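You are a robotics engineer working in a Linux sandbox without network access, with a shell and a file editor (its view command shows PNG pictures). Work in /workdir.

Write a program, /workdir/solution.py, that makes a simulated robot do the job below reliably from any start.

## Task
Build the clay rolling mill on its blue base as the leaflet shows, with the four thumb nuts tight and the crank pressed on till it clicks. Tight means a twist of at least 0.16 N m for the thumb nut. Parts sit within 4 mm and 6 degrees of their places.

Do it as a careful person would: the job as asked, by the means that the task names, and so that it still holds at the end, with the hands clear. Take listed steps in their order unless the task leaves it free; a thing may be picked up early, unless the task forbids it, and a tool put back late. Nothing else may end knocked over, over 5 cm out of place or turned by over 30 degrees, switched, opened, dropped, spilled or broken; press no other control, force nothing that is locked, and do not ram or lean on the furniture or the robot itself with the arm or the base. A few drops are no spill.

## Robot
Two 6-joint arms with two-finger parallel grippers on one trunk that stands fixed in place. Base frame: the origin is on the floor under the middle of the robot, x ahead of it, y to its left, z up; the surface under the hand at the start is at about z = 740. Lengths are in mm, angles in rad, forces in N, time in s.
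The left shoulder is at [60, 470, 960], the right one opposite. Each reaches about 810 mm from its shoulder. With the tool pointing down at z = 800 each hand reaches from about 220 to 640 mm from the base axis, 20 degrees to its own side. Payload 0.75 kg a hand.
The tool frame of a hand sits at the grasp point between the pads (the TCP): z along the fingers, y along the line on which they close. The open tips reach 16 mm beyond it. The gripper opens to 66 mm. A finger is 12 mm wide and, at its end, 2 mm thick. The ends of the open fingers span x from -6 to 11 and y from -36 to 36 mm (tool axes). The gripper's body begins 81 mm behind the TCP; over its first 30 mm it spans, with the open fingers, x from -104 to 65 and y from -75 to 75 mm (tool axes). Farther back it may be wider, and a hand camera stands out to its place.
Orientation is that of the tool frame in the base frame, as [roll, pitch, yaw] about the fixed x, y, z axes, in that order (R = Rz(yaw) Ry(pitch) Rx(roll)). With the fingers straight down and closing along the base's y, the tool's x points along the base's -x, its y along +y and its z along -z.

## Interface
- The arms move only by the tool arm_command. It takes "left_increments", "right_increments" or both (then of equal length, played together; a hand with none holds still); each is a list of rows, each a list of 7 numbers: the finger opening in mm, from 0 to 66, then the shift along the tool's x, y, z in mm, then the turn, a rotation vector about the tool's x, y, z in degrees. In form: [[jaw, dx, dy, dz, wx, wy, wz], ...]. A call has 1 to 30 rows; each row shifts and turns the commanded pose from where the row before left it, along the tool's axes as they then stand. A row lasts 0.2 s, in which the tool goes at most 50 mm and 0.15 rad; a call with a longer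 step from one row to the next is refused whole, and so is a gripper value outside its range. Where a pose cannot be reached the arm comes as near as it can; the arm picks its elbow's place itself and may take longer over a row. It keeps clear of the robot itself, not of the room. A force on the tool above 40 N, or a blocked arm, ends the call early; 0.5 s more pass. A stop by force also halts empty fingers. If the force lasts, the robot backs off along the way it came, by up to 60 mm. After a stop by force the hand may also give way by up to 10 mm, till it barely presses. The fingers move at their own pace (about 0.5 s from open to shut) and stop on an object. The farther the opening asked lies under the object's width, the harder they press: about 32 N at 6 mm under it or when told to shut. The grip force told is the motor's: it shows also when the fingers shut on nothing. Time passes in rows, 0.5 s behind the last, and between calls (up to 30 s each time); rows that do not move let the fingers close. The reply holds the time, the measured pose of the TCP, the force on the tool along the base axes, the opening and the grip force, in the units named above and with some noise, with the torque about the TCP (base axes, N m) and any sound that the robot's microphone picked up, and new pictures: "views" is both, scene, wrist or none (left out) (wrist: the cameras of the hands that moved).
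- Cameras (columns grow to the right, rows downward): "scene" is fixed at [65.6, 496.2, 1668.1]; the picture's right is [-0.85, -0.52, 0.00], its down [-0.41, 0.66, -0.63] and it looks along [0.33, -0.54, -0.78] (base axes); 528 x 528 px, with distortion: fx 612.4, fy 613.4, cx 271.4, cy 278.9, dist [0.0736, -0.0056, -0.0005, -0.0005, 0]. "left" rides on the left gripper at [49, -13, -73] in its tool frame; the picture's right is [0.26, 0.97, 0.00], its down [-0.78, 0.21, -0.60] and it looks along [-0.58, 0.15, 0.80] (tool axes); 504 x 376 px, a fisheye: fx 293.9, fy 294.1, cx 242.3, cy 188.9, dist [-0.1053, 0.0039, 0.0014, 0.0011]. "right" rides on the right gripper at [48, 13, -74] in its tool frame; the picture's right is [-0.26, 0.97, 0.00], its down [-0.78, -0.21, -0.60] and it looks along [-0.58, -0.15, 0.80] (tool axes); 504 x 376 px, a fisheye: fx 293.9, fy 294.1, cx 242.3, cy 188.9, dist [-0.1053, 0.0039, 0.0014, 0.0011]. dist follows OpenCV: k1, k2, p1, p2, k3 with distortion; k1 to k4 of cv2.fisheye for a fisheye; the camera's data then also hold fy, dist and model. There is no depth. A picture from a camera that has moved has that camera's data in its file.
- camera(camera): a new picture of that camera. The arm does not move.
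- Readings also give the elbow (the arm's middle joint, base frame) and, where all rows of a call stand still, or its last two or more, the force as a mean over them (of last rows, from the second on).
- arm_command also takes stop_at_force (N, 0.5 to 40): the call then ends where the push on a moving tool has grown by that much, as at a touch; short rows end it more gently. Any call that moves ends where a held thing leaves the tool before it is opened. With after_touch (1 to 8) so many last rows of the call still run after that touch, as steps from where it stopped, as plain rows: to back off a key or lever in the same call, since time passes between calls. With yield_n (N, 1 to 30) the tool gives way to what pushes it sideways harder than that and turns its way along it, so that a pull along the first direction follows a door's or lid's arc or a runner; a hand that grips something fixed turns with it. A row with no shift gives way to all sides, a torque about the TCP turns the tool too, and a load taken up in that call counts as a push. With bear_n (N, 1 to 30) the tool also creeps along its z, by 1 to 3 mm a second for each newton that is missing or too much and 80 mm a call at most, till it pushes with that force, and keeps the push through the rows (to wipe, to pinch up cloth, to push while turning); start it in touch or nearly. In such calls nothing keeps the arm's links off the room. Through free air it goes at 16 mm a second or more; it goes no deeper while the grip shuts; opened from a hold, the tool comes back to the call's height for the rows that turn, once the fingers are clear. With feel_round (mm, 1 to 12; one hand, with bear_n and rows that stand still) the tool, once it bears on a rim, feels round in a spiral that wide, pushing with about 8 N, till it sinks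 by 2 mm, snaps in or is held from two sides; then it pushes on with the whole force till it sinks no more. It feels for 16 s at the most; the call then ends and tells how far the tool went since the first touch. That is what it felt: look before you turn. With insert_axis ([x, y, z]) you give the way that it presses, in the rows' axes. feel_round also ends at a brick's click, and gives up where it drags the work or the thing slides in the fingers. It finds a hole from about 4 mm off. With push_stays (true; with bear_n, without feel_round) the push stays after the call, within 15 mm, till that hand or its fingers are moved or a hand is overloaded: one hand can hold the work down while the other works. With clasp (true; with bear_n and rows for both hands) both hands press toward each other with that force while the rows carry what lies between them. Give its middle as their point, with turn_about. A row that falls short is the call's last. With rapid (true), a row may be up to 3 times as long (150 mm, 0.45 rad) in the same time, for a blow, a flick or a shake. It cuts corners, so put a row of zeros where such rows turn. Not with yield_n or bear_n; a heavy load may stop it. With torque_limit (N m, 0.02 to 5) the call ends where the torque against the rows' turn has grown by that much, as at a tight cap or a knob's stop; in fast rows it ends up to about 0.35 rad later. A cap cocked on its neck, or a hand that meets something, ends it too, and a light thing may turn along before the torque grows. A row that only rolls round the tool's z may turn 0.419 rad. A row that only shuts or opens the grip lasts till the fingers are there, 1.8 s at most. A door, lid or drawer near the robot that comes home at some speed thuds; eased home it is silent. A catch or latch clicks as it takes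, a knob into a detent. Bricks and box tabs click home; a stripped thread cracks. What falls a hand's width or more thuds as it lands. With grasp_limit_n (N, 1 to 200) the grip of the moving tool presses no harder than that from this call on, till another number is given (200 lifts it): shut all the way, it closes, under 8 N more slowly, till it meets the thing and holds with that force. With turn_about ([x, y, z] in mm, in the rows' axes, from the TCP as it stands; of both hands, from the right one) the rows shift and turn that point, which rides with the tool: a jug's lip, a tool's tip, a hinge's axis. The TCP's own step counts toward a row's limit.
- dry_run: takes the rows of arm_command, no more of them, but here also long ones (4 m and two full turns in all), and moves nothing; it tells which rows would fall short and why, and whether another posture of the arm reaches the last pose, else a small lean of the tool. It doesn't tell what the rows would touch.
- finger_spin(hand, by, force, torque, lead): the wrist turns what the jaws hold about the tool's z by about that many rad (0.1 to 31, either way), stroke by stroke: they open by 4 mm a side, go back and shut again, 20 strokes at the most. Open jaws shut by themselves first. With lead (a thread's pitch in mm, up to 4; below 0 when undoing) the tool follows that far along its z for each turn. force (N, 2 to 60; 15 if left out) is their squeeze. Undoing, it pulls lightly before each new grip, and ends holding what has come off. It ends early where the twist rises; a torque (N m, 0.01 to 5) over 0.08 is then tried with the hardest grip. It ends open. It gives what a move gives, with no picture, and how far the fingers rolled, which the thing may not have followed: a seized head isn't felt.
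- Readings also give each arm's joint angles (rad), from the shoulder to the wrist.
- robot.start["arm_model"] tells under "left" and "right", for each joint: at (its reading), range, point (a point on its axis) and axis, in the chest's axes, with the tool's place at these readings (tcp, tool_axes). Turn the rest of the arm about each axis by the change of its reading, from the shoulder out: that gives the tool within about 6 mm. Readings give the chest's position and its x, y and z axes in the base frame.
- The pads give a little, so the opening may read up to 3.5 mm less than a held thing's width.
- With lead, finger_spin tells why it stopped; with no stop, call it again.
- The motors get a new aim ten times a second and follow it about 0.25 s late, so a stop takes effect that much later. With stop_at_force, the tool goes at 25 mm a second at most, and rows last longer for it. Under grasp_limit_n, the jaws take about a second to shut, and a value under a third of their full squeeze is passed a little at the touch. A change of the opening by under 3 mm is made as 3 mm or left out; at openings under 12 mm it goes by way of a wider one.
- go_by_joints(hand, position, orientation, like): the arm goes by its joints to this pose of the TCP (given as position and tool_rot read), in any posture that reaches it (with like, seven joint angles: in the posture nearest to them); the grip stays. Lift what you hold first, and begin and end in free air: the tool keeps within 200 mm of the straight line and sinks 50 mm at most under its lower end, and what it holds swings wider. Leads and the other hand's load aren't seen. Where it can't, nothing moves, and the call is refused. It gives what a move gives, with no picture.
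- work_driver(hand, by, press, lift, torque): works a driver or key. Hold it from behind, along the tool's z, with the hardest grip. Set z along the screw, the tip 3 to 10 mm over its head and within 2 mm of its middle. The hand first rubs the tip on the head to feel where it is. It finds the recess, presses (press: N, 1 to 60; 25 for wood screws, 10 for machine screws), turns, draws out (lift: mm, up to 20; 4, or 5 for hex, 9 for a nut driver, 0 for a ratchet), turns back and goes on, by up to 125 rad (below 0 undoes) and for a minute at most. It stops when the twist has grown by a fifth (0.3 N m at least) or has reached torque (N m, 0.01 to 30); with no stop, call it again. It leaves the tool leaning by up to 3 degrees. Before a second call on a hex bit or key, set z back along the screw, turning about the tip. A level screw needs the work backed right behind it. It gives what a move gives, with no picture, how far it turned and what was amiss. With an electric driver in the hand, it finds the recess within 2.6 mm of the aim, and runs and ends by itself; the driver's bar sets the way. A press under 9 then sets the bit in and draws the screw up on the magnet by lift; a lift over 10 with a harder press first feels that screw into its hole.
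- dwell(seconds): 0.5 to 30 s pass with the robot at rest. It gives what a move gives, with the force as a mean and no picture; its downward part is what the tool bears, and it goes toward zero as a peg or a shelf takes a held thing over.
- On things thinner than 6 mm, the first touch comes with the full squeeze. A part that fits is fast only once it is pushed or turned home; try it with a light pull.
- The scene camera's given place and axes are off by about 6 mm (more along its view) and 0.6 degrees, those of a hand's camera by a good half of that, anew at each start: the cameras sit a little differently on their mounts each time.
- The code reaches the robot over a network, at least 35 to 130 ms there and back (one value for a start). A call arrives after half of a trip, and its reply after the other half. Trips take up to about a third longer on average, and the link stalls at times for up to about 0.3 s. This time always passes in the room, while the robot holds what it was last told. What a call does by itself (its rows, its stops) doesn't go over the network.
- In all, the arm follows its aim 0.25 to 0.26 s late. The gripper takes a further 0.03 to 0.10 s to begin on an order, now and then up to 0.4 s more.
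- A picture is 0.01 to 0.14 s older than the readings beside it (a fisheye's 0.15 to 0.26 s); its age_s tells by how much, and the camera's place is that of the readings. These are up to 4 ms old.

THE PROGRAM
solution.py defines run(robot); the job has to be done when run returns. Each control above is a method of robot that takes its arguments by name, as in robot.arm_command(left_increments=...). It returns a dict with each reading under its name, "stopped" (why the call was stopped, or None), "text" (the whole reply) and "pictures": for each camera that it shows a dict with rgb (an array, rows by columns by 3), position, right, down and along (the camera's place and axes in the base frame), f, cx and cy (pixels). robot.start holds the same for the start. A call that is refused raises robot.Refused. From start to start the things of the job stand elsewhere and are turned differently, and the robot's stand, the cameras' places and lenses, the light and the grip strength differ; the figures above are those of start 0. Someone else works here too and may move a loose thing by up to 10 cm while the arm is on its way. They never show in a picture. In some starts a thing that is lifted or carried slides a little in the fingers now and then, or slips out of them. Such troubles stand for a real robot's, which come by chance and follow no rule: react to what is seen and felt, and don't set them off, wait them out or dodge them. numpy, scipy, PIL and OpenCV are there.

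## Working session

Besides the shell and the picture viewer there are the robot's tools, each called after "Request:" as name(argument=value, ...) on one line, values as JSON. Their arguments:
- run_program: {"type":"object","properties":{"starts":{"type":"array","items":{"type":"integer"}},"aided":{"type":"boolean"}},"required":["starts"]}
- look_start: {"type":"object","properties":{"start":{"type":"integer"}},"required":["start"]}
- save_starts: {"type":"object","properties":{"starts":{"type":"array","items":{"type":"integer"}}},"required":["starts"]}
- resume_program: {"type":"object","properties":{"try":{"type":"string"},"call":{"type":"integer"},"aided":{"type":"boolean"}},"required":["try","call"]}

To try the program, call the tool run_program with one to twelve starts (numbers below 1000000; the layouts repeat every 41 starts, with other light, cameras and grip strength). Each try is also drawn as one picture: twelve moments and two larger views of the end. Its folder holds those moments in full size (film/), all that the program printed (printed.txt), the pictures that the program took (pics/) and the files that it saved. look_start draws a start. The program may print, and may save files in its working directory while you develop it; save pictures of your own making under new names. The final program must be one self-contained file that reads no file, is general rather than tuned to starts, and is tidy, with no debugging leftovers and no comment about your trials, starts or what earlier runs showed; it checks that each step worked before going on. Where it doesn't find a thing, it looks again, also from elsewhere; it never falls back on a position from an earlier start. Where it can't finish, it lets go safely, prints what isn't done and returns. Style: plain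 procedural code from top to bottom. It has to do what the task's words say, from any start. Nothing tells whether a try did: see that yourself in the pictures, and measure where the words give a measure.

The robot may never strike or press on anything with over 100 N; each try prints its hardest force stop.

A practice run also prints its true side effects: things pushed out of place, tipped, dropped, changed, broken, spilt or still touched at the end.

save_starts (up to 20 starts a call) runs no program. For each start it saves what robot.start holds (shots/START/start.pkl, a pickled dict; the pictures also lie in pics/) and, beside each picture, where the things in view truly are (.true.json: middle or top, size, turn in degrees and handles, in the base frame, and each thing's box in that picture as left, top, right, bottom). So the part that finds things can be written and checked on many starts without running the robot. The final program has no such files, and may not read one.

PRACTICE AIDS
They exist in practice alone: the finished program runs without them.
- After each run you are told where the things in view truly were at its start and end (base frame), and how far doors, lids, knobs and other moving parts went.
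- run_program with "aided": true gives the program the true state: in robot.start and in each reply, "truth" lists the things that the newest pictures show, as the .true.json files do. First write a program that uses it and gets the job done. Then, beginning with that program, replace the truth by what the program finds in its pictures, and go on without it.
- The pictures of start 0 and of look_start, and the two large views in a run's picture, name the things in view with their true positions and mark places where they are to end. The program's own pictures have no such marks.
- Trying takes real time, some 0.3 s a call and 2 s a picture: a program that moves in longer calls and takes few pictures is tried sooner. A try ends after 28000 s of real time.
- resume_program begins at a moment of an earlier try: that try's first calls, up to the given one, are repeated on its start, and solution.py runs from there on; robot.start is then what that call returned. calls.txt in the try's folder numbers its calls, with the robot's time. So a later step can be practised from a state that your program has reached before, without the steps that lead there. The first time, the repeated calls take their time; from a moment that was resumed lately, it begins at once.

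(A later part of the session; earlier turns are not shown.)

```bash
cd /workdir && sed -n 1,290p dev/src/e_see.py
```

```text
# ---------------------------------------------------------------- pictures

def project(lens, P):
    r = np.hypot(P[:, 0], P[:, 1]) + 1e-9
    angle = np.minimum(np.arctan2(r, P[:, 2]), 1.35)
    bent = angle * np.polyval([*lens["dist"][::-1], 1], angle ** 2) / r
    return np.c_[lens["cx"] + lens["f"] * bent * P[:, 0], lens["cy"] + lens["fy"] * bent * P[:, 1]]


def ray(lens, uv):
    v = (uv - np.array([lens["cx"], lens["cy"]])) / [lens["f"], lens["fy"]]
    angles = np.linspace(0, 1.35, 200)
    angle = np.interp(norm(v), angles * np.polyval([*lens["dist"][::-1], 1], angles ** 2), angles)
    return np.r_[np.sin(angle) * unit(v), np.cos(angle)]


def pixels(image, uv):
    """Values at these pixels; zero outside the picture."""
    u, v = np.round(uv).astype(int).T
    inside = (u >= 0) & (v >= 0) & (u < image.shape[1]) & (v < image.shape[0])
    return np.where(inside, image[v * inside, u * inside], np.zeros(1, image.dtype))


def fill(image, uv):
    cv2.fillConvexPoly(image, cv2.convexHull(np.round(uv * 4).astype(np.int32)), 1, shift=2)


def grow(mask, by):
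    return cv2.dilate(mask.astype(np.uint8), np.ones((2 * by + 1, 2 * by + 1), np.uint8)) > 0


def open_view(picture):
    smooth = cv2.GaussianBlur(picture["rgb"].astype(np.float32), (0, 0), 0.7)
    red, green, blue = np.moveaxis(16 * np.sqrt(smooth + 8), 2, 0)
    v, u = np.mgrid[:smooth.shape[0], :smooth.shape[1]]
    free = (u > 2) & (v > 2) & (u < u.max() - 2) & (v < v.max() - 2)
    free &= np.hypot(u - picture["cx"], v - picture["cy"]) < 262
    tones = np.dstack([(red + green + blue) / 3, 1.3 * (red - green), 1.1 * (blue - (red + green) / 2)])
    return Record(lens=picture, smooth=smooth, tones=tones, free=free)


def hide_fingers(view, arm):
    mask = np.zeros(view.free.shape, np.uint8)
    for side, piece in product(PAIR, FINGER):
        corners = apply(inverse(arm.mount), (piece + Y * arm.gap / 2) * [1, side, 1])
        for k in range(len(corners)):
            for other in corners[:k]:
                fill(mask, project(view.lens, np.vstack([np.linspace(corners[k], other, 4), corners.mean(0)])))
    view.free &= ~grow(mask, 2)


def sort_colours(view, arm):
    """Masks of the kit's colours, judged against the grey of the table."""
    image = cv2.GaussianBlur(view.smooth, (0, 0), 0.7) + 4
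    sample = image[view.free][::5]
    tint = np.log(sample / sample[:, 1:2]) - np.log(arm.grey / arm.grey[1])
    table = sample[(np.abs(tint).max(1) < (0.06 if arm.knows_grey else 0.2)) & (sample[:, 1] > 55)]
    if len(table) > 600:
        arm.grey, arm.knows_grey = np.median(table, 0), True
    red, light, blue = np.moveaxis(np.log(image / arm.grey), 2, 0)
    red, blue = red - light, blue - light
    view.tints = np.dstack([red, blue, light])
    hue, strength = np.arctan2(blue, red) / DEG, np.hypot(red, blue)

    def tinted(low, high, least):
        return (hue > low) & (hue < high) & (strength > least)

    view.colours = {
        "blue": tinted(108, 160, 0.1), "green": tinted(-160, -115, 0.15), "red": tinted(-22, 12, 0.35),
        "orange": tinted(-46, -24, 0.3) | tinted(-65, -24, 0.66), "yellow": tinted(-110, -67, 0.25),
        "wood": tinted(-67, -47, 0.22) & (strength < 0.66), "black": (strength < 0.16) & (light < -0.45),
        "white": (strength < 0.15) & (light > 0.2), "grey": (strength < 0.08) & (light > -0.6) & (light < 0.25)}
    view.shades = {**view.colours, "white": (strength < 0.22) & (light > -0.35), "black": (strength < 0.2) & (light < -0.2)}


def hidden(solids, eye, P):
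    """Which of the points lie behind or in one of the solids."""
    d = P - eye
    d[np.abs(d) < 1e-9] = 1e-9
    result = np.zeros(len(P), bool)
    for s in solids:
        if s.form == "box":
            t0, t1 = (s.a + 0.15 - eye) / d, (s.b - 0.15 - eye) / d
            enter, leave = np.minimum(t0, t1).max(1), np.maximum(t0, t1).min(1)
        else:
            n = unit(s.b - s.a)
            along, speed = (eye - s.a) @ n, d @ n + 1e-9
            off, drift = eye - s.a - along * n, d - speed[:, None] * n
            a, b = (drift ** 2).sum(1) + 1e-9, drift @ off
            root = np.sqrt(np.maximum(b * b - a * (off @ off - (s.r - 0.15) ** 2), 0))
            t0, t1 = (0.15 - along) / speed, (norm(s.b - s.a) - 0.15 - along) / speed
            enter = np.maximum((-b - root) / a, np.minimum(t0, t1))
            leave = np.minimum((-b + root) / a, np.maximum(t0, t1))
        result |= (enter < leave) & (enter < 1) & (leave > 0)
    return result


def in_sight(view, kind, C, P, others):
    """Which points of a thing at C, in the camera's frame, the picture can show."""
    Q = apply(C, P)
    seen = (Q[:, 2] > 10) & pixels(view.free, project(view.lens, Q))
    seen[seen] = ~hidden(kind.solids, inverse(C)[:3, 3], P[seen])
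    for other, back in others:
        seen[seen] = ~hidden(other.solids, back[:3, 3], apply(back, Q[seen]))
    return seen


def outline(kind, eye):
    edges = [kind.edges]
    for s in kind.solids:
        if s.form == "rod":
            n = unit(s.b - s.a)
            out = eye - s.a - n * (n @ (eye - s.a))
            sine = s.r / norm(out)
            for side in PAIR if sine < 0.95 else ():
                flank = s.r * (unit(out) * sine + side * np.cross(n, unit(out)) * np.sqrt(1 - sine ** 2))
                edges.append(line(s.a + flank, s.b + flank))
    return np.vstack(edges)


def silhouette(view, kind, C, colour=None):
    mask = np.zeros(view.free.shape, np.uint8)
    for solid, rim in zip(kind.solids, kind.rims):
        Q = apply(C, rim)
        if colour in (None, solid.colour) and (Q[:, 2] > 5).any():
            fill(mask, project(view.lens, Q[Q[:, 2] > 5]))
    return mask > 0


def edge_points(view, C, edges):
    """Pixels of edge points, the normals there, and how a step of the thing shifts them along these."""
    P = edges[:, :3]
    uv = project(view.lens, apply(C, P))
    slopes = np.stack([(project(view.lens, apply(C, P + 0.01 * axis)) - uv) / 0.01 for axis in (X, Y, Z)], 2)
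    along = np.einsum("nij,nj->ni", slopes, edges[:, 3:])
    normal = along[:, ::-1] * [1, -1] / (np.linalg.norm(along, axis=1)[:, None] + 1e-9)
    J = np.einsum("ni,nij->nj", normal, slopes)
    return uv, normal, np.c_[J, np.cross(P, J)]


def find_edges(view, uv, normal, span):
    """How far along its normal each point's edge lies, and how clear it is."""
    gap = 0.5 if span < 8 else 1.0
    steps = np.arange(-span - 2 * gap, span + 2.01 * gap, gap)
    profile = 0
    for aside in (-1.5, 0, 1.5):
        at = (uv + aside * normal[:, ::-1] * [1, -1])[:, None] + steps[:, None] * normal[:, None]
        profile = profile + cv2.remap(view.tones, at.astype(np.float32), None, cv2.INTER_LINEAR,
                                      borderMode=cv2.BORDER_REPLICATE) / 3
    slope = np.linalg.norm(profile[:, 2:] - profile[:, :-2], axis=2) / (2 * gap)
    before, here, after, steps = slope[:, :-2], slope[:, 1:-1], slope[:, 2:], steps[2:-2]
    score = np.sqrt(here) * (here >= before) * (here >= after) * np.exp(-0.5 * (steps / (0.8 * span)) ** 2)
    best = np.arange(len(uv)), score.argmax(1)
    a, b, c = before[best], here[best], after[best]
    offset = steps[best[1]] + gap * np.clip(0.5 * (a - c) / np.minimum(a - 2 * b + c, -1e-6), -0.5, 0.5)
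    return offset, np.clip((b - 1.2) / 4, 0, 1) * (score[best] > 0)


def find_mount(arm, picture):
    """The hand camera's true place on the gripper, from the edges of the open fingers."""
    given = frame(np.array([picture["right"], picture["down"], picture["along"]]).T, picture["position"])
    given = from_step(to_step(inverse(arm.read) @ given))
    finger = np.vstack([line((-4.18, 0.9, 8), (-23.84, 6.36, -46), 2.5), line((7.9, 0.08, 16.9), (2.6, 0.08, 16.9), 0.9),
                        line((10, 5.06, 10), (16.02, 18.03, -20), 1.7)]) + np.r_[Y * arm.gap / 2, 0, 0, 0]
    edges = np.vstack([finger, finger * [1, -1, 1, 1, -1, 1]])
    view, firmness, best = open_view(picture), np.diag(np.r_[[3.0] * 3, [0.004] * 3] ** -2), (-1, None)
    for guess in [np.zeros(3), *(3 * np.eye(3)), *(-3 * np.eye(3))]:
        step = np.r_[guess, 0, 0, 0]
        for span in (16, 14, 10, 8, 6, 4, 3, 2, 2):
            uv, normal, J = edge_points(view, inverse(given) @ from_step(step), edges)
            offset, weight = find_edges(view, uv, normal, span)
            weight *= pixels(view.free, uv) / (1 + (4 * offset / span) ** 2)
            step += np.linalg.solve(J.T @ (weight[:, None] * J) + firmness, J.T @ (weight * offset) - firmness @ step)
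        if weight.sum() > best[0]:
            best = weight.sum(), step
    return inverse(from_step(best[1])) @ given


# ---------------------------------------------------------------- where things are
#
# One Kalman filter holds the errors of both arms and the poses of all things. A thing's pose is
# kept relative to what carries it: the table, an arm or the base.

ARM_STATE = len(ARM_SPREAD)
GRID = np.array(list(product(np.arange(150, 800, 10), np.arange(-600, 610, 10), [TABLE])))


def slot(job, item):
    if item.kind is None:
        first = ARM_STATE * (item is job.arms[1])
        return slice(first, first + ARM_STATE)
    first = 2 * ARM_STATE + 6 * [t is item for t in job.things].index(True)
    return slice(first, first + 6)


def place_of(item):
    if item is None:
        return np.eye(4)
    return true_pose(item) if item.kind is None else place_of(item.carrier) @ item.pose


def spot(item):
    return place_of(item)[:3, 3]


def loosen(job, thing, mm, degrees, afresh=False, axes=None):
    """Widens what is known of a thing's pose, by these spreads along and about the room's axes or the given ones."""
    own, T = slot(job, thing), place_of(thing)
    if afresh:
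        job.doubt[own], job.doubt[:, own] = 0, 0
    axes = adjoint(inverse(T) @ (shift(T[:3, 3]) if axes is None else axes))
    axes = axes * np.r_[np.ones(3) * mm, np.ones(3) * degrees * DEG]
    job.doubt[own, own] += axes @ axes.T


def put_on_table(job, thing, T, mm, degrees):
    thing.carrier, thing.pose = None, T
    give = 1.5 if thing.kind in (IDLER, DRIVER, CRANK) else 0.15
    loosen(job, thing, (mm, mm, give), (give, give, degrees), afresh=True)


def add_thing(job, kind, T, mm, degrees):
    thing = Record(kind=kind, seen=0, missed=0, seen_at=-1, long_end=0.0, moves=0, number=job.count)
    job.count += 1
    job.things.append(thing)
    job.doubt = np.pad(job.doubt, (0, 6))
    put_on_table(job, thing, T, mm, degrees)
    return thing


def forget(job, thing):
    if thing.seen:
        job.last_place[thing.kind.name] = spot(thing)
    own = slot(job, thing)
    job.doubt = np.delete(np.delete(job.doubt, own, 0), own, 1)
    job.things = [t for t in job.things if t is not thing]


def adjoint(T):
    R = T[:3, :3]
    return np.block([[R, np.cross(T[:3, 3], R.T).T], [np.zeros((3, 3)), R]])


def sensitivity(job, item):
    """How the filter's state moves an arm's tool or a thing, in its own axes."""
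    A = np.zeros((6, len(job.doubt)))
    if item.kind is None:
        if item.slopes is None:
            back = inverse(true_pose(item))
            item.slopes = np.array([to_step(back @ true_pose(item, None, item.errors + 1e-5 * e)) / 1e-5
                                    for e in np.eye(ARM_STATE)]).T
        A[:, slot(job, item)] = item.slopes
        return A
    A[:, slot(job, item)] = np.eye(6)
    return A if item.carrier is None else A + adjoint(inverse(item.pose)) @ sensitivity(job, item.carrier)


def expect(job, arm, thing):
    """A thing's pose in the camera, its sensitivity and its covariance."""
    T = inverse(true_pose(arm)) @ place_of(thing)
    A = sensitivity(job, thing) - adjoint(inverse(T)) @ sensitivity(job, arm)
    floor = np.diag(np.r_[[0.25] * 3, [0.25 / thing.kind.radius] * 3] ** 2)
    return inverse(arm.mount) @ T, A, A @ job.doubt @ A.T + floor


def best_shift(view, shape, colour, span):
    """The shift in the picture that lays a shape best over a colour's mask, and how well it lies there."""
    x, y, w, h = cv2.boundingRect(shape.astype(np.uint8))
    if w == 0:
        return np.zeros(2), -1.0
    pad = span + 4
    window = np.pad(colour, pad)[y:y + h + 2 * pad, x:x + w + 2 * pad] - 0.4
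    window *= np.pad(view.free, pad)[y:y + h + 2 * pad, x:x + w + 2 * pad]
    shape = np.pad(shape[y:y + h, x:x + w], 4)
    stencil = (1.5 * shape - 0.5 * grow(shape, 4)) / shape.sum()
    score = cv2.matchTemplate(window.astype(np.float32), stencil.astype(np.float32), cv2.TM_CCORR)
    _, best, _, at = cv2.minMaxLoc(score - 0.03 * ((np.indices(score.shape) / span - 1) ** 2).sum(0))
    return np.array(at, float) - span, best


def colour_share(view, kind, C, others, shape, masks):
    """The share of a thing's visible faces that has its colour."""
    thin = max(1, len(kind.skin) // 500)
    P, paint = kind.skin[::thin], kind.paint[::thin]
    uv = project(view.lens, apply(C, P))
    seen = in_sight(view, kind, C, P, others) & (paint != "") & pixels(~grow(~shape, 1), uv)
    hits = sum(pixels(masks[c], uv[seen & (paint == c)]).sum() for c in set(paint[seen]))
    return hits / max(1, seen.sum())
```

```bash
cd /workdir && sed -n 290,560p dev/src/e_see.py
```

```text
def fit(job, view, arm, thing):
    """Fits a thing's edges to the picture, starting from where it is expected."""
    kind = thing.kind
    C0, A, S = expect(job, arm, thing)
    middle, camera, others = apply(C0, kind.middle), inverse(true_pose(arm) @ arm.mount), []
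    for other in job.things:
        C = camera @ place_of(other)
        centre = apply(C, other.kind.middle)
        wide = sum(np.arcsin(min(1, k.radius / norm(c))) for k, c in ((kind, middle), (other.kind, centre)))
        if other is not thing and unit(centre) @ unit(middle) > np.cos(wide):
            others.append((other.kind, inverse(C)))
    step, C, edges = np.zeros(6), C0, None
    for lap in range(20):
        if lap % 3 == 0:
            edges = outline(kind, inverse(C)[:3, 3])
            edges = edges[in_sight(view, kind, C, edges[:, :3], others)]
            if len(edges) < 14:
                return None
        uv, normal, J = edge_points(view, C, edges)
        if lap == 0:
            unsure = np.percentile(np.sqrt(np.einsum("ni,ij,nj->n", J, S, J)), 85)
            span = np.clip(2 * unsure + 1.5, 2, 14)
        if lap == 0 and unsure > 3 and thing.carrier is None:
            shape = silhouette(view, kind, C, kind.colour)
            offset = normal @ best_shift(view, shape, view.colours[kind.colour], int(min(3 * unsure, 45)))[0]
            weight = np.full(len(uv), 0.05)
        else:
            offset, clear = find_edges(view, uv, normal, span)
            weight = clear / (1 + (3 * offset / span) ** 2) / (0.3 * span) ** 2
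        H = J.T @ (weight[:, None] * J)
        evidence = J.T @ (weight * offset) + H @ step
        pull = np.linalg.solve(np.eye(6) + H @ S, evidence)
        moved, step = np.abs(J @ (S @ pull - step)).max(), S @ pull
        C = C0 @ from_step(step)
        if lap > 0 and span == 2 and moved < 0.15:
            break
        if lap > 0 and (moved < 0.08 * span or lap % 4 == 0):
            span = max(0.68 * span, 2)
    shape = silhouette(view, kind, C)
    rim = ~(pixels(shape, uv + 2.5 * normal) & pixels(shape, uv - 2.5 * normal))
    rim = rim if rim.sum() > 8 else np.ones(len(uv), bool)
    whole = ~hidden(kind.solids, inverse(C)[:3, 3], kind.edges[:, :3])
    return Record(C=C, H=H, slope=evidence - H @ step, others=others, surprise=np.sqrt(step @ pull), shape=shape,
                  range=norm(middle), share=colour_share(view, kind, C, others, shape, view.shades if thing.seen else view.colours),
                  support=np.mean(((np.abs(offset) < 1.3) & (clear > 0.3))[rim]),
                  shown=in_sight(view, kind, C, kind.edges[whole, :3], others).mean())


def absorb(job, arm, thing, result, change):
    """Adds what one fit says to the change that the filter's state still has to make."""
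    C, A, S = expect(job, arm, thing)
    gain = job.doubt @ A.T @ np.linalg.inv(np.eye(6) + result.H @ S)
    job.doubt = job.doubt - gain @ result.H @ A @ job.doubt
    job.doubt = (job.doubt + job.doubt.T) / 2
    return change + gain @ (result.slope + result.H @ (to_step(inverse(C) @ result.C) - A @ change))


def commit(job, change):
    for arm in job.arms:
        arm.errors, arm.slopes = arm.errors + change[slot(job, arm)], None
    for thing in job.things:
        thing.pose = thing.pose @ from_step(change[slot(job, thing)])


def fade(job, arm):
    """The passing part of an arm's error is lost as the arm moves on."""
    mm, degrees = apart(arm.faded_at, arm.read)
    keep, last = 0.85 * np.exp(-(mm + 3 * degrees) / 80), slot(job, arm).stop
    own = slice(last - 6, last)
    arm.errors[-6:] *= keep
    job.doubt[own] *= keep
    job.doubt[:, own] *= keep
    job.doubt[own, own] += (1 - keep ** 2) * np.diag(ARM_SPREAD[-6:] ** 2)
    arm.faded_at, arm.slopes = arm.read, None
    return own, keep


def convincing(result, strict=False):
    if result is None:
        return False
    if strict:
        return result.share > 0.6 and result.support > 0.72 and result.shown > 0.5 and result.surprise < 5
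    return result.share > 0.4 and result.support > 0.55 and result.shown > 0.12 and result.surprise < 5.5


def accept(job, view, arm, thing, result):
    commit(job, absorb(job, arm, thing, result, np.zeros(len(job.doubt))))
    view.fits.append((thing, result))
    thing.seen, thing.missed, thing.seen_at = thing.seen + 1, 0, job.looks
    view.known |= grow(result.shape, 2)
    if thing.kind is DRIVER and thing.carrier is None:
        check_long_end(view, thing, result)
        if thing.long_end < 0:
            thing.long_end *= -1
            put_on_table(job, thing, thing.pose @ spin(Z * np.pi), 1, 1)


def fit_loosely(job, view, arm, thing, mm, degrees):
    """Tries whether a thing has been shifted a little; if it is not found so, nothing changes."""
    before = job.doubt.copy()
    loosen(job, thing, (mm, mm, 0), (0, 0, degrees))
    result = fit(job, view, arm, thing)
    if convincing(result, strict=True):
        return result
    job.doubt = before
    return None


def track(job, view, arm, thing):
    result = fit(job, view, arm, thing)
    in_view = result is not None and result.shown > 0.55 and result.range < 480
    if in_view and not convincing(result) and thing.carrier is None:
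        result = fit_loosely(job, view, arm, thing, 6, 8) or result
    if convincing(result):
        accept(job, view, arm, thing, result)
    elif in_view and thing.carrier is None:
        thing.missed += 2 if result.share < 0.25 else 1
        if thing is not job.base and thing.missed >= min(thing.seen, 2 if result.range < 260 else 3):
            forget(job, thing)
    elif result is not None and result.share > 0.4:
        view.known |= grow(result.shape, 2)


def on_plane(view, camera, uv, height):
    direction = camera[:3, :3] @ ray(view.lens, uv)
    return camera[:3, 3] + direction * (height - camera[2, 3]) / min(direction[2], -0.05)


def in_work_area(job, p):
    return 170 < p[0] < (job.leaflet[0] if abs(p[1] - job.leaflet[1]) < 220 else 740) and abs(p[1]) < 640


def discover(job, view, arm, kind):
    """Looks for things of a kind in those patches of its colour that nothing known explains."""
    camera = true_pose(arm) @ arm.mount
    colour = view.colours[kind.colour] & view.free & ~view.known
    depth = cv2.distanceTransform(cv2.morphologyEx(colour.astype(np.uint8), cv2.MORPH_CLOSE, np.ones((3, 3))),
                                  cv2.DIST_L2, 3)
    core = kind.rims[0].mean(0)
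    for _ in range(25):
        _, thick, _, seed = cv2.minMaxLoc(depth)
        if thick < 2.5:
            return
        cv2.circle(depth, seed, int(2 * thick + 8), 0, -1)
        p = on_plane(view, camera, seed, TABLE + kind.lies + core[2])
        scale = view.lens["f"] / norm(p - camera[:3, 3])
        if not in_work_area(job, p) or scale < 0.6 or not 0.1 * kind.radius < thick / scale < kind.radius + 5:
            continue
        best = (0.33, None)
        for yaw in np.arange(0, kind.period, 12 * DEG):
            T = frame(turn(Z * yaw), p) @ shift(-core)
            shape = silhouette(view, kind, inverse(camera) @ T, kind.colour)
            offset, score = best_shift(view, shape, colour, int(0.6 * kind.radius * scale) + 3)
            if kind is CRANK:
                hub = silhouette(view, kind, inverse(camera) @ T, "black")
                score += best_shift(view, hub, view.colours["black"], 3)[1] - 0.3
            if score > best[0]:
                best = score, shift(on_plane(view, camera, seed + offset, p[2]) - p) @ T
        if best[1] is None:
            continue
        clashing = [t for t in job.things if t.kind is not REST and distance(
            kind.solids, apply(inverse(best[1]) @ place_of(t), t.kind.skin)).min() < -4]
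        if any(t.seen_at == job.looks or t.carrier is not None for t in clashing if t.kind.radius > 0.5 * kind.radius):
            continue
        thing = add_thing(job, kind, best[1], 4, 7)
        result = fit(job, view, arm, thing)
        if not convincing(result, strict=True) or not stands_out(view, kind, result.shape):
            forget(job, thing)
            continue
        loosen(job, thing, (25, 25, 0), (0, 0, 6))
        accept(job, view, arm, thing, result)
        depth[view.known] = 0
        for other in clashing:
            if other.carrier is None:
                forget(job, other)


def stands_out(view, kind, shape):
    """Whether a shape lies on the bare table and its colour ends with it."""
    around = grow(shape, 8) & ~grow(shape, 3) & view.free & ~view.known
    return (view.colours["grey"][around].sum() > 0.4 * around.sum()
            and view.colours[kind.colour][around].sum() < 0.25 * around.sum())


def check_long_end(view, thing, result):
    """Gathers, picture by picture, at which end the drive roller's long journal lies."""
    votes = []
    for end in PAIR:
        tip = Record(edges=np.zeros((0, 6)), solids=[rod(Y * end * 83, Y * end * 96, 4.5)])
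        edges = outline(tip, inverse(result.C)[:3, 3])
        if len(edges) == 0 or not in_sight(view, DRIVER, result.C, edges[:, :3] * [1.2, 1, 1.2], result.others).all():
            return
        votes.append(find_edges(view, *edge_points(view, result.C, edges)[:2], 2)[1].mean())
    thing.long_end += votes[0] - votes[1]


def study(job, arm, picture):
    """Brings all that is known up to date with one picture of a hand's camera."""
    fade(job, arm)
    job.looks += 1
    view = open_view(picture)
    view.known, view.fits = np.zeros_like(view.free), []
    hide_fingers(view, arm)
    sort_colours(view, arm)
    for thing in sorted(job.things, key=lambda t: (t.carrier is not None, t.missed, -t.kind.radius)):
        if thing.kind is not REST:
            track(job, view, arm, thing)
    for kind in KINDS:
        if not (kind is BASE and of_kind(job, BASE)) and (kind is BASE or arm.knows_base):
            discover(job, view, arm, kind)
        arm.knows_base |= any(t.seen_at == job.looks for t in of_kind(job, BASE))
    return view


def of_kind(job, kind):
    return sorted((t for t in job.things if t.kind is kind), key=lambda t: (t.missed - t.seen))


def upright(thing):
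    return frame(turn(Z * heading(thing.pose)), [*thing.pose[:2, 3], TABLE + thing.kind.lies])


def study_all(job, replies):
    """Works through the first pictures twice, and after each pass solves for arms and things at once."""
    for trust in (1.0, 0.25):
        job.things, job.doubt, views = [], np.diag(np.tile(trust * ARM_SPREAD, 2) ** 2), []
        for arm, reply in replies:
            take_readings(arm, reply)
            views.append(study(job, arm, reply["pictures"][arm.name]))
        for _ in range(4):
            job.doubt = np.pad(np.diag(np.tile(ARM_SPREAD, 2) ** 2), (0, 6 * len(job.things)))
            change = np.zeros(len(job.doubt))
            for arm in job.arms:
                arm.errors[-6:] = 0
                change[slot(job, arm)] = -arm.errors
            for thing in job.things:
                put_on_table(job, thing, upright(thing), 60, 20)
            for (arm, reply), view in zip(replies, views):
                take_readings(arm, reply)
                passing, keep = fade(job, arm)
                change[passing] *= keep
                for thing, result in view.fits:
                    if known(job, thing) and apart(expect(job, arm, thing)[0], result.C)[1] < 20:
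                        change = absorb(job, arm, thing, result, change)
            commit(job, change)
    for (arm, reply), view in zip(replies, views):
        take_readings(arm, reply)
        map_table(job, arm, view)


def map_table(job, arm, view):
    """Counts for each place on the table how often it was in sight, and how often it was bare."""
    P = apply(inverse(true_pose(arm) @ arm.mount), GRID)
    uv = project(view.lens, P)
    watched = (P[:, 2] > 10) & (np.linalg.norm(P, axis=1) < 480) & pixels(view.free & ~view.known, uv)
    job.watched += watched
    job.bare += watched & pixels(view.colours["grey"], uv)


def known(job, thing):
    return any(t is thing for t in job.things)
```

```bash
cd /workdir && cat dev/src/f_plan.py dev/src/g_order.py
```

```text
# ---------------------------------------------------------------- planning grips and paths

EASY_REACH, FULL_REACH = 530.0, 588.0
HAND = [box((-28, 28), (-77, 77), (-125, -81)), box((-32, 32), (-32, 32), (-235, -125)),
        box((-106, -28), (-25, 25), (-140, -87)), box((28, 66), (-26, 26), (-100, -70))]
HAND_CORNERS = np.vstack([list(product(*zip(s.a, s.b))) for s in HAND])


def make_holds(points, width, leans, closes_along_x=False):
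    """Ways to hold a thing, as tool frames in its own frame, with the lean about the closing line."""
    base = pointing((0, 0, 0), 90.0 * closes_along_x)
    return [Record(tool=shift(p) @ base @ spin(-Y * lean * DEG), width=width, lean=lean,
                   cost=cost + abs(lean) / 20 + (lean / 35) ** 2) for p, cost in points for lean in leans]


def equip_kinds():
    """Gives each kind its holds, the turns that leave it alike, and the tilts that closing fingers may give it."""
    leans, half_turn = (0, 10, -10, 20, -20, 30, -30, 40, -40, 50), [np.eye(4), spin(Z * np.pi)]
    for kind in KINDS:
        kind.alike, kind.tilts = half_turn, []
    for kind in (BEARING, SPACER, CAP):
        top = kind.solids[0].b[2]
        kind.holds = make_holds([((x, 0, top + up), abs(x) / 8 + abs(up + 4) / 12)
                                 for x, up in ((0, -4), (0, 1), (-15, -2), (15, -2), (-30, -2))], 20, leans)
        kind.tilts = [(spin(X * s * a * DEG, Z * (top - 9)), a / 5) for s in PAIR for a in (12, 24)]
    for kind in (IDLER, DRIVER):
        kind.holds = make_holds([((0, 0, 8), 0), ((0, 0, 12), 1), ((0, -14, 11), 1.5), ((0, 14, 11), 1.5)], 32, leans, True)
        kind.holds += [Record(**{**vars(h), "tool": spin(Z * np.pi) @ h.tool}) for h in kind.holds]
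        kind.alike = [spin(Y * a * DEG) for a in (0, 12, -12, 24, -24)]
    IDLER.alike = IDLER.alike + [spin(Z * np.pi) @ S for S in IDLER.alike]
    BOARD.holds = make_holds([((0, y, 65.5), abs(y) / 20) for y in (0, -25, 25)], 52, leans, True)
    BOARD.holds += make_holds([((0, s * 48.2, 70), 2.5) for s in PAIR], 52, leans, True)
    BOARD.holds += make_holds([((0, s * 48.2, 74), 3) for s in PAIR], 7.7, leans)
    NUT.holds = make_holds([((0, 0, 20.5), 0)], 25, (0,))
    for lean in (10, 20, 30, 38, 46, 53):
        NUT.holds += make_holds([(apply(pointing(Z * 12, 0, lean), (-3.5, 0, -9 - lean / 20)), 0)], 25, (lean,))
    NUT.alike = [spin(Z * a * DEG) for a in range(0, 360, 15)]
    CRANK.holds = []
    for lean, (side, cost) in product(leans[:7], ((1, 0), (-1, 2.5))):
        tip = pointing((20.7 + 0.12 * lean, -20, -1.5), 90 - 90 * side, side * lean)
        CRANK.holds += [Record(tool=tip @ shift((-3.8, 0, -17)), width=7.5, lean=lean, cost=cost + abs(lean) / 20)]
    CRANK.alike = [np.eye(4)]


equip_kinds()


def strain(arm, T, grace=0.0):
    """How awkward a pose is for an arm; infinite where it cannot get there."""
    far = reach(arm, T)
    if far > FULL_REACH + 3 * grace:
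        return np.inf
    q = joints_of(arm, T)
    room = min((q - JOINT_LOW).min(), (JOINT_HIGH - q).min())
    return np.inf if room < 0 else (max(0, far - EASY_REACH) / 28) ** 2 + max(0, 1 - room / 0.3) * 2 + abs(q[5]) / 4


def cloud_of(things):
    return np.vstack([np.zeros((0, 3))] + [apply(place_of(t), t.kind.cloud) for t in things])


def obstacles(job, *leave_out):
    return cloud_of([t for t in job.things if not any(t is o for o in leave_out) and not in_hand(t)])


def in_hand(thing):
    return thing.carrier is not None and thing.carrier.kind is None


def hand_distance(Q, gap):
    """Distance of points, given in the tool frame, from the hand."""
    x, y, back = Q[:, 0] - 3, np.abs(Q[:, 1]) - gap / 2, 17 - Q[:, 2]
    width = np.maximum(-x - np.minimum(5 + 0.36 * back, 31), x - np.minimum(6.5 + 0.27 * back, 24))
    out = np.c_[0.95 * width, np.maximum(-y, 0.92 * (y - np.minimum(2.2 + 0.43 * back, 26))), np.abs(back - 49) - 49]
    finger = np.linalg.norm(np.maximum(out, 0), axis=1) + np.minimum(out.max(1), 0)
    return np.minimum(finger, distance(HAND, Q))


def clearance(job, T, gap, cloud, load=None):
    """How far the hand at T, and the thing that it holds, keep from the table, the leaflet and the points."""
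    tips = [(x, s * (gap / 2 + 2), 17) for x in (-2, 9) for s in PAIR]
    corners = apply(T, np.vstack([tips, HAND_CORNERS]))
    low, high = corners.min(0) - 30, corners.max(0) + 30
    room = min(corners[:4, 2].min() - TABLE + 2, corners[4:, 2].min() - TABLE - 8)
    facing = corners[np.abs(corners[:, 1] - job.leaflet[1]) < 230]
    if len(facing):
        room = min(room, (job.leaflet[0] + 0.3 * (facing[:, 2] - TABLE) - facing[:, 0]).min())
    near = cloud[((cloud > low) & (cloud < high)).all(1)]
    if len(near):
        room = min(room, hand_distance(apply(inverse(T), near), gap).min())
    if load is not None:
        carried = T @ load.pose
        near = cloud[np.linalg.norm(cloud - apply(carried, load.kind.middle), axis=1) < load.kind.radius + 30]
        room = min(room, apply(carried, load.kind.cloud)[:, 2].min() - TABLE,
                   distance(load.kind.solids, apply(inverse(carried), near)).min(initial=30))
    return room


def crowding(room):
    return np.inf if room < 1.0 else 2 * max(0, 1 - room / 5) ** 2


def backed(T, by):
    return T @ shift(-Z * by)


def way_to_take(job, arm, kind, T, hold, cloud):
    """The best tool pose for taking a thing at T with this hold."""
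    options = []
    for S, (tilt, extra) in product(kind.alike, [(np.eye(4), 0)] + kind.tilts):
        tool = T @ tilt @ S @ hold.tool
        options.append((strain(arm, tool) + extra + norm(S[:2, 2]), tool, tilt, S))
    best = Record(cost=np.inf)
    for cost, tool, tilt, S in sorted(options, key=lambda o: o[0]):
        if cost >= best.cost:
            break
        for spare in (17,) if norm(tilt[:2, 2]) > 0 else (14, 9):
            jaw = min(66, hold.width + spare)
            room = min(clearance(job, backed(tool, by), jaw, cloud) for by in (0, 20, 45))
            if cost + crowding(room) + (spare == 9) < best.cost:
                best = Record(cost=cost + crowding(room) + (spare == 9), arm=arm, hold=hold, jaw=jaw,
                              tool=inverse(T) @ tool, held=inverse(S @ hold.tool))
            if room > 4:
                break
    return best


def way_to_put(job, arm, goals, tool, width, cloud, drops=(0,), rise=25, grace=0.0):
    """The best of the goal poses for a thing that is held with the tool at `tool` in its frame."""
    best = Record(cost=np.inf)
    for cost, k in sorted((strain(arm, shift(Z * rise) @ T @ tool, grace) + extra, k) for k, (T, extra) in enumerate(goals)):
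        T = goals[k][0]
        for drop in drops:
            if cost + drop / 8 < best.cost:
                room = grace + min(clearance(job, shift(Z * (drop + up)) @ T @ tool, width + 4, cloud) for up in (0, rise / 2))
                if cost + drop / 8 + crowding(room) < best.cost:
                    best = Record(cost=cost + drop / 8 + crowding(room), goal=T, drop=drop)
    return best


def alike_goals(kind, T):
    return [(T @ S, norm(S[:2, 2])) for S in kind.alike]


def way_to_fit(job, arm, seat, site, tool, width, cloud, grace=0.0):
    """The best way of bringing a held thing to its seat on a mill at `site`."""
    kind, T = seat.kind, site @ seat.pose
    lean = np.arccos(min(1, -tool[2, 2])) / DEG
    if kind is NUT and lean > 5 or kind is BOARD and width < 20:
        return Record(cost=np.inf)
    if kind is CRANK:
        # With its arm raised and the fingers leaning toward the gap between the nuts, there is most room for them.
        raised = 12 * DEG - np.arctan2(tool[0, 2], -tool[2, 2])
        goals = [(shift(-8 * T[:3, 1]) @ T @ spin(-Y * raised), max(0, 22 - raised / DEG) / 5)]
        way = way_to_put(job, arm, goals, tool, width, cloud, grace=grace + 4, rise=0)
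        return Record(cost=way.cost, goal=T @ spin(-Y * raised), drop=0)
    drops = (0, 4, 8, 12) if kind in (BEARING, SPACER, CAP) else (0,)
    rise = 20 if kind is NUT else 0.6 * (TABLE + STUD_TOP - T[2, 3])
    return way_to_put(job, arm, alike_goals(kind, T), tool, width, cloud, drops, rise, grace)


def fitting_holds(job, seat, site, cloud):
    """The holds with which an arm could bring a part to this seat, best first."""
    ways = [(hold.cost + way_to_fit(job, arm, seat, site, hold.tool, hold.width, cloud).cost, arm, hold)
            for arm in job.arms for hold in seat.kind.holds if abs(hold.lean) <= (20 if seat.entry > 20 else 30)]
    if min(w[0] for w in ways) == np.inf:
        raise Trouble(f"no hand reaches the place of the {seat.kind.name}")
    return sorted((w for w in ways if w[0] < np.inf), key=lambda w: w[0])


def direct_way(job, kind, T, fitting, cloud):
    """The best way of taking a thing at T that also suits its seat."""
    best = Record(cost=np.inf)
    cloud = np.vstack([cloud, apply(T, kind.cloud)])
    for cost, arm, hold in fitting:
        if cost < best.cost:
            way = way_to_take(job, arm, kind, T, hold, cloud)
            way.cost += cost
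            best = way if way.cost < best.cost else best
    return best


def find_bounds(job):
    """The table's near edge and the foot of the leaflet, from the map of the bare table."""
    x, y = (GRID[:, :2] - spot(job.base)[:2]).T
    rows = np.unique(GRID[:, 0])
    bare = np.array([job.bare[m].sum() / max(1, job.watched[m].sum()) for m in (
        (GRID[:, 0] == row) & (np.abs(y) < 170) for row in rows)]) > 0.6
    behind = rows[~bare & (rows > spot(job.base)[0] + 130)]
    job.edge = rows[bare].min() - 5
    job.leaflet = behind.min(initial=rows[-1]) - 5, spot(job.base)[1]


def bare_table(job):
    """A map of how far each place is from anything but the bare table."""
    bare = (job.bare >= 1) & (job.bare >= 0.6 * job.watched)
    bare = cv2.morphologyEx(np.pad(bare.reshape(65, -1), 1).astype(np.uint8), cv2.MORPH_CLOSE, np.ones((3, 3)))
    bare[[0, -1]], bare[:, [0, -1]] = 0, 0
    return 10 * cv2.distanceTransform(bare, cv2.DIST_L2, 5)[1:-1, 1:-1].ravel() - 5


def grid_index(P):
    cell = np.clip(np.round((P[:, :2] - GRID[0, :2]) / 10).astype(int), 0, (64, 120))
    return cell[:, 0] * 121 + cell[:, 1]


def free_table(job, cloud):
    """A map of how far each place is from all these points and from the edges of the bare table."""
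    free = np.ones(len(GRID), np.uint8)
    free[grid_index(cloud)] = 0
    return np.minimum(10 * cv2.distanceTransform(free.reshape(65, -1), cv2.DIST_L2, 5).ravel() - 5, bare_table(job))


def ways_to_take(job, thing, arms, *leave_out):
    """The best way of taking a thing for each arm and each lean."""
    cloud = obstacles(job, *leave_out)
    ways = [way_to_take(job, arm, thing.kind, place_of(thing), hold, cloud) for arm in arms for hold in thing.kind.holds]
    best = {}
    for way in sorted((w for w in ways if w.cost < np.inf), key=lambda w: w.cost + w.hold.cost):
        best.setdefault((way.arm.name, way.hold.lean), way)
    return list(best.values())


def way_round(job, thing, takes, onward, keep_clear, later):
    """One of the takes and a free place for the thing, where one of the onward holds can take it among `later`."""
    kind, cloud = thing.kind, obstacles(job, thing)
    free, options = free_table(job, np.vstack([cloud, keep_clear])), []
    places = (free > 22) & (np.round(GRID[:, :2] / 10) % 2 == 0).all(1) & (np.abs(GRID[:, 1]) < 470)
    for p, yaw in product(GRID[places], np.arange(0, kind.period, 30 * DEG)):
        T = frame(turn(Z * yaw), p + Z * (16 if kind in (IDLER, DRIVER) else kind.lies))
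        room = free[grid_index(apply(T, kind.cloud[::9]))].min()
        second = min(c + least_strain(arm, kind, T, hold) for c, arm, hold in onward[:4]) if room >= 14 else np.inf
        if second < np.inf:
            extra = 3 * max(0, 1 - room / 35) + norm(p - spot(thing)) / 300
            options += [(w.cost + w.hold.cost + least_strain(w.arm, kind, T, w.hold) + second + extra, extra, w, T)
                        for w in takes[:8]]
    best = Record(cost=np.inf)
    for bound, extra, way, T in sorted(options, key=lambda o: o[0])[:400]:
        if bound >= best.cost - 0.5:
            break
        put = way_to_put(job, way.arm, alike_goals(kind, T), way.hold.tool, way.hold.width + 6, cloud)
        if put.cost < np.inf:
            cost = way.cost + way.hold.cost + put.cost + extra + direct_way(job, kind, T, onward[:6], later).cost
            best = Record(cost=cost, thing=thing, take=way, goal=T) if cost < best.cost else best
    return best


def least_strain(arm, kind, T, hold):
    if norm(T[:3, 3] - arm.shoulder) > FULL_REACH + 60 + 3 * abs(hold.lean):
        return np.inf
    return min(strain(arm, T @ S @ hold.tool) for S in kind.alike[::1 + (kind is NUT)])


def within_reach(arm, T):
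    wrist = T[:3, 3] - arm.links[2] * T[:3, 2] - arm.shoulder
    allowed = np.sqrt(FULL_REACH ** 2 - wrist[2] ** 2)
    return shift(-unit(wrist * [1, 1, 0]) * max(0, norm(wrist[:2]) - allowed)) @ T


def path_to(job, arm, T):
    """A joint path to T that rises as far as needed to pass over everything."""
    here, cloud = true_pose(arm), obstacles(job)
    load = arm.held
    least = min(12, *(clearance(job, end, arm.jaw, cloud, load) - 0.5 for end in (here, T)))
    path = straight(arm, here, T)
    if apart(here, T)[1] < 25 and apart(here, T)[0] < 120 and all(
            clearance(job, true_pose(arm, q), arm.jaw, cloud, load) > least for q in path):
        return path
    for lift in range(0, 260, 20):
        A, B = (within_reach(arm, shift(Z * (max(here[2, 3], T[2, 3]) + lift - end[2, 3])) @ end) for end in (here, T))
        first, last = joints_for(arm, A), joints_for(arm, B)
        middle = list(np.linspace(first, last, int(np.abs(last - first).max() / 0.05) + 2))
        if all(clearance(job, true_pose(arm, q), arm.jaw, cloud, load) > 15 for q in middle):
            break
    return straight(arm, here, A) + middle + straight(arm, B, T)



# ---------------------------------------------------------------- planning the build

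def make_seat(kind, p, entry, out=Z):
    """entry: how far from its seat, in the direction `out`, a part first meets what guides it there."""
    return Record(kind=kind, pose=shift(p), entry=entry, out=out, part=None, fitting=None)


def make_seats():
    """The parts' places on the base, in the order of the leaflet."""
    def blocks(kind, z):
        return [make_seat(kind, (0, s * STUD_Y, z), STUD_TOP - z) for s in (1, -1)]

    return [*blocks(BEARING, PLATE), make_seat(IDLER, (0, 0, 46), 16),
            *(make_seat(BOARD, (s * POCKET_X, 0, 8), 8) for s in (1, -1)),
            *blocks(SPACER, 46), make_seat(DRIVER, (0, 0, 83), 16), *blocks(CAP, 83),
            *(make_seat(NUT, (t * STUD_X, s * STUD_Y, 113), 13) for s in (1, -1) for t in (1, -1)),
            make_seat(CRANK, (0, -81, 83), 17, -Y)]


def loose(job, kind):
    """The parts of a kind that still lie on the table, from left to right."""
    wanted = sum(seat.kind is kind and seat.part is None for seat in job.seats)
    return sorted([t for t in of_kind(job, kind) if t.carrier is None][:wanted], key=lambda t: -spot(t)[1])


def pairs(job):
    """Each empty seat with the loose part that is meant for it."""
    waiting = {kind.name: loose(job, kind) for kind in KINDS}
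    return [(seat, waiting[seat.kind.name].pop(0)) for seat in job.seats if seat.part is None and waiting[seat.kind.name]]


def mill_cloud(job, T, seat):
    """The mill on a base at T, as it stands when a seat's turn comes."""
    earlier = job.seats[:[s is seat for s in job.seats].index(True)]
    return apply(T, np.vstack([BASE.cloud] + [apply(s.pose, s.kind.cloud) for s in earlier]))


def along(route):
    return [between(A, B, share) for A, B in zip(route, route[1:]) for share in np.linspace(0, 1, 9)]


def swept(route):
    """Points of the table that the base's plate passes over."""
    plate = np.array(list(product(np.linspace(-75, 75, 17), np.linspace(-90, 90, 19), [0])))
    return np.vstack([apply(T, plate) for T in along(route)])


def in_lane(thing, route):
    """Whether the base would come too near to a thing on its route."""
    P = apply(place_of(thing), thing.kind.cloud[::3])
    P[:, 2] = np.maximum(TABLE, P[:, 2] - 20)
    gaps = [distance(BASE.solids[:1], apply(inverse(T), P)).min() for T in along(route)]
    return min(gaps) < min(9, gaps[0] - 1)


def awkwardness(job, T):
    """How far the arms have to stretch to the studs and pockets of a base at T."""
    tools = [pointing(apply(T, (s * STUD_X, t * STUD_Y, STUD_TOP + 30))) for s in PAIR for t in PAIR]
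    tools.append(pointing(apply(T, (POCKET_X - 25, 0, 80))))
    return sum((max(0, min(reach(arm, tool) for arm in job.arms) - EASY_REACH) / 28) ** 2 for tool in tools)


def route_for_base(job):
    """Poses through which the base can slide to where the arms reach all of it easily."""
    here, options = upright(job.base), []
    nearest = min(max(job.edge + 82, 335), here[0, 3])
    for x, y in product(nearest + np.array([0, 10, 20]), range(-50, 51, 10)):
        goal = shift((x, y, TABLE))
        for route in ([here, goal], [here, shift((x, here[1, 3], TABLE)), goal]):
            kinds = [t.kind for t in job.things if t is not job.base and t.carrier is None and in_lane(t, route)]
            effort = sum(100 if kind in (REST, IDLER, DRIVER) else 1 for kind in kinds) + 0.3 * len(route)
            options.append((awkwardness(job, goal) + apart(here, goal)[0] / 80 + effort, route))
    return min(options, key=lambda o: o[0])[1]


def stud_hold(job, arm, route):
    """The best pose of the tool, in the base's frame, for drawing it by the near stud on the arm's side."""
    others, best = obstacles(job, job.base), (np.inf, None)
    for height, yaw, lean in product((55, 70, 85), (30, 45, 60, 75), (15, 22, 29, 36, 43)):
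        tool = pointing((-STUD_X, arm.side * STUD_Y, height), -arm.side * yaw, lean)
        cost = max(strain(arm, T @ tool) for T in route) + height / 20
        if cost < best[0] and (arm.side * apply(tool, HAND_CORNERS)[:, 1]).min() > 12:
            room = min(clearance(job, backed(T @ tool, by), 26, np.vstack([others, apply(T, BASE.cloud)]))
                       for T in (route[0], between(*route[:2], 0.5), *route[1:]) for by in (0, 20, 40))
            if cost + crowding(room - 2) < best[0]:
                best = cost + crowding(room - 2), tool
    return best[1]


def fitters_of(fitting):
    """The arms that can fit a part without much trouble."""
    return list({arm.name: arm for cost, arm, _ in fitting if cost < fitting[0][0] + 4}.values())


def holds_of(arms, kind):
    return sorted(((hold.cost, arm, hold) for arm in arms for hold in kind.holds), key=lambda h: h[0])


def way_to_free(job, thing, keep_clear):
    """A way of moving aside a neighbour that keeps the hands from a thing."""
    for other in sorted(job.things, key=lambda t: norm(spot(t) - spot(thing)))[1:5]:
        if other.carrier is None and other.kind not in (BASE, REST, IDLER, DRIVER):
            for take in ways_to_take(job, thing, job.arms, other)[:1]:
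                tool = place_of(thing) @ take.tool
                hand = apply(tool, np.array(list(product((-20, 20, 60), range(-70, 71, 20), range(-150, 20, 10)))))
                way = way_round(job, other, ways_to_take(job, other, job.arms), holds_of(job.arms, other.kind),
                                np.vstack([keep_clear, hand]), obstacles(job, other))
                if way.cost < np.inf:
                    return way
    return Record(cost=np.inf)


def next_move(job, thing, fitting, mill, keep_clear):
    """Where to set a part down so that it can be fitted to the mill; else a step toward that."""
    takes, fitters = ways_to_take(job, thing, job.arms), fitters_of(fitting)
    if not takes:
        return way_to_free(job, thing, keep_clear)
    way = way_round(job, thing, takes, fitting, keep_clear, np.vstack([obstacles(job, thing, job.base), mill]))
    if way.cost == np.inf and not any(w.arm is arm for w in takes for arm in fitters):
        way = way_round(job, thing, takes, holds_of(fitters, thing.kind), GRID[:0], obstacles(job, thing))
    if way.cost == np.inf and len(keep_clear):
        way = way_round(job, thing, takes, holds_of(job.arms, thing.kind), keep_clear, obstacles(job, thing))
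    return way


def next_clearing(job, route):
    """The way of moving the next part that has to go before the base is drawn along its route."""
    for seat, thing in sorted(pairs(job), key=lambda pair: abs(spot(pair[1])[1] - route[-1][1, 3]) + spot(pair[1])[0]):
        mill = mill_cloud(job, route[-1], seat)
        seat.fitting = seat.fitting or fitting_holds(job, seat, route[-1], mill)
        holds, cloud = holds_of(fitters_of(seat.fitting), thing.kind), np.vstack([obstacles(job, job.base), mill])
        if thing.kind not in (IDLER, DRIVER) and thing.moves < 3 and (
                in_lane(thing, route) or direct_way(job, thing.kind, place_of(thing), holds, cloud).cost == np.inf):
            way = next_move(job, thing, seat.fitting, mill, swept(route))
            if way.cost < np.inf:
                return way
    return None
```

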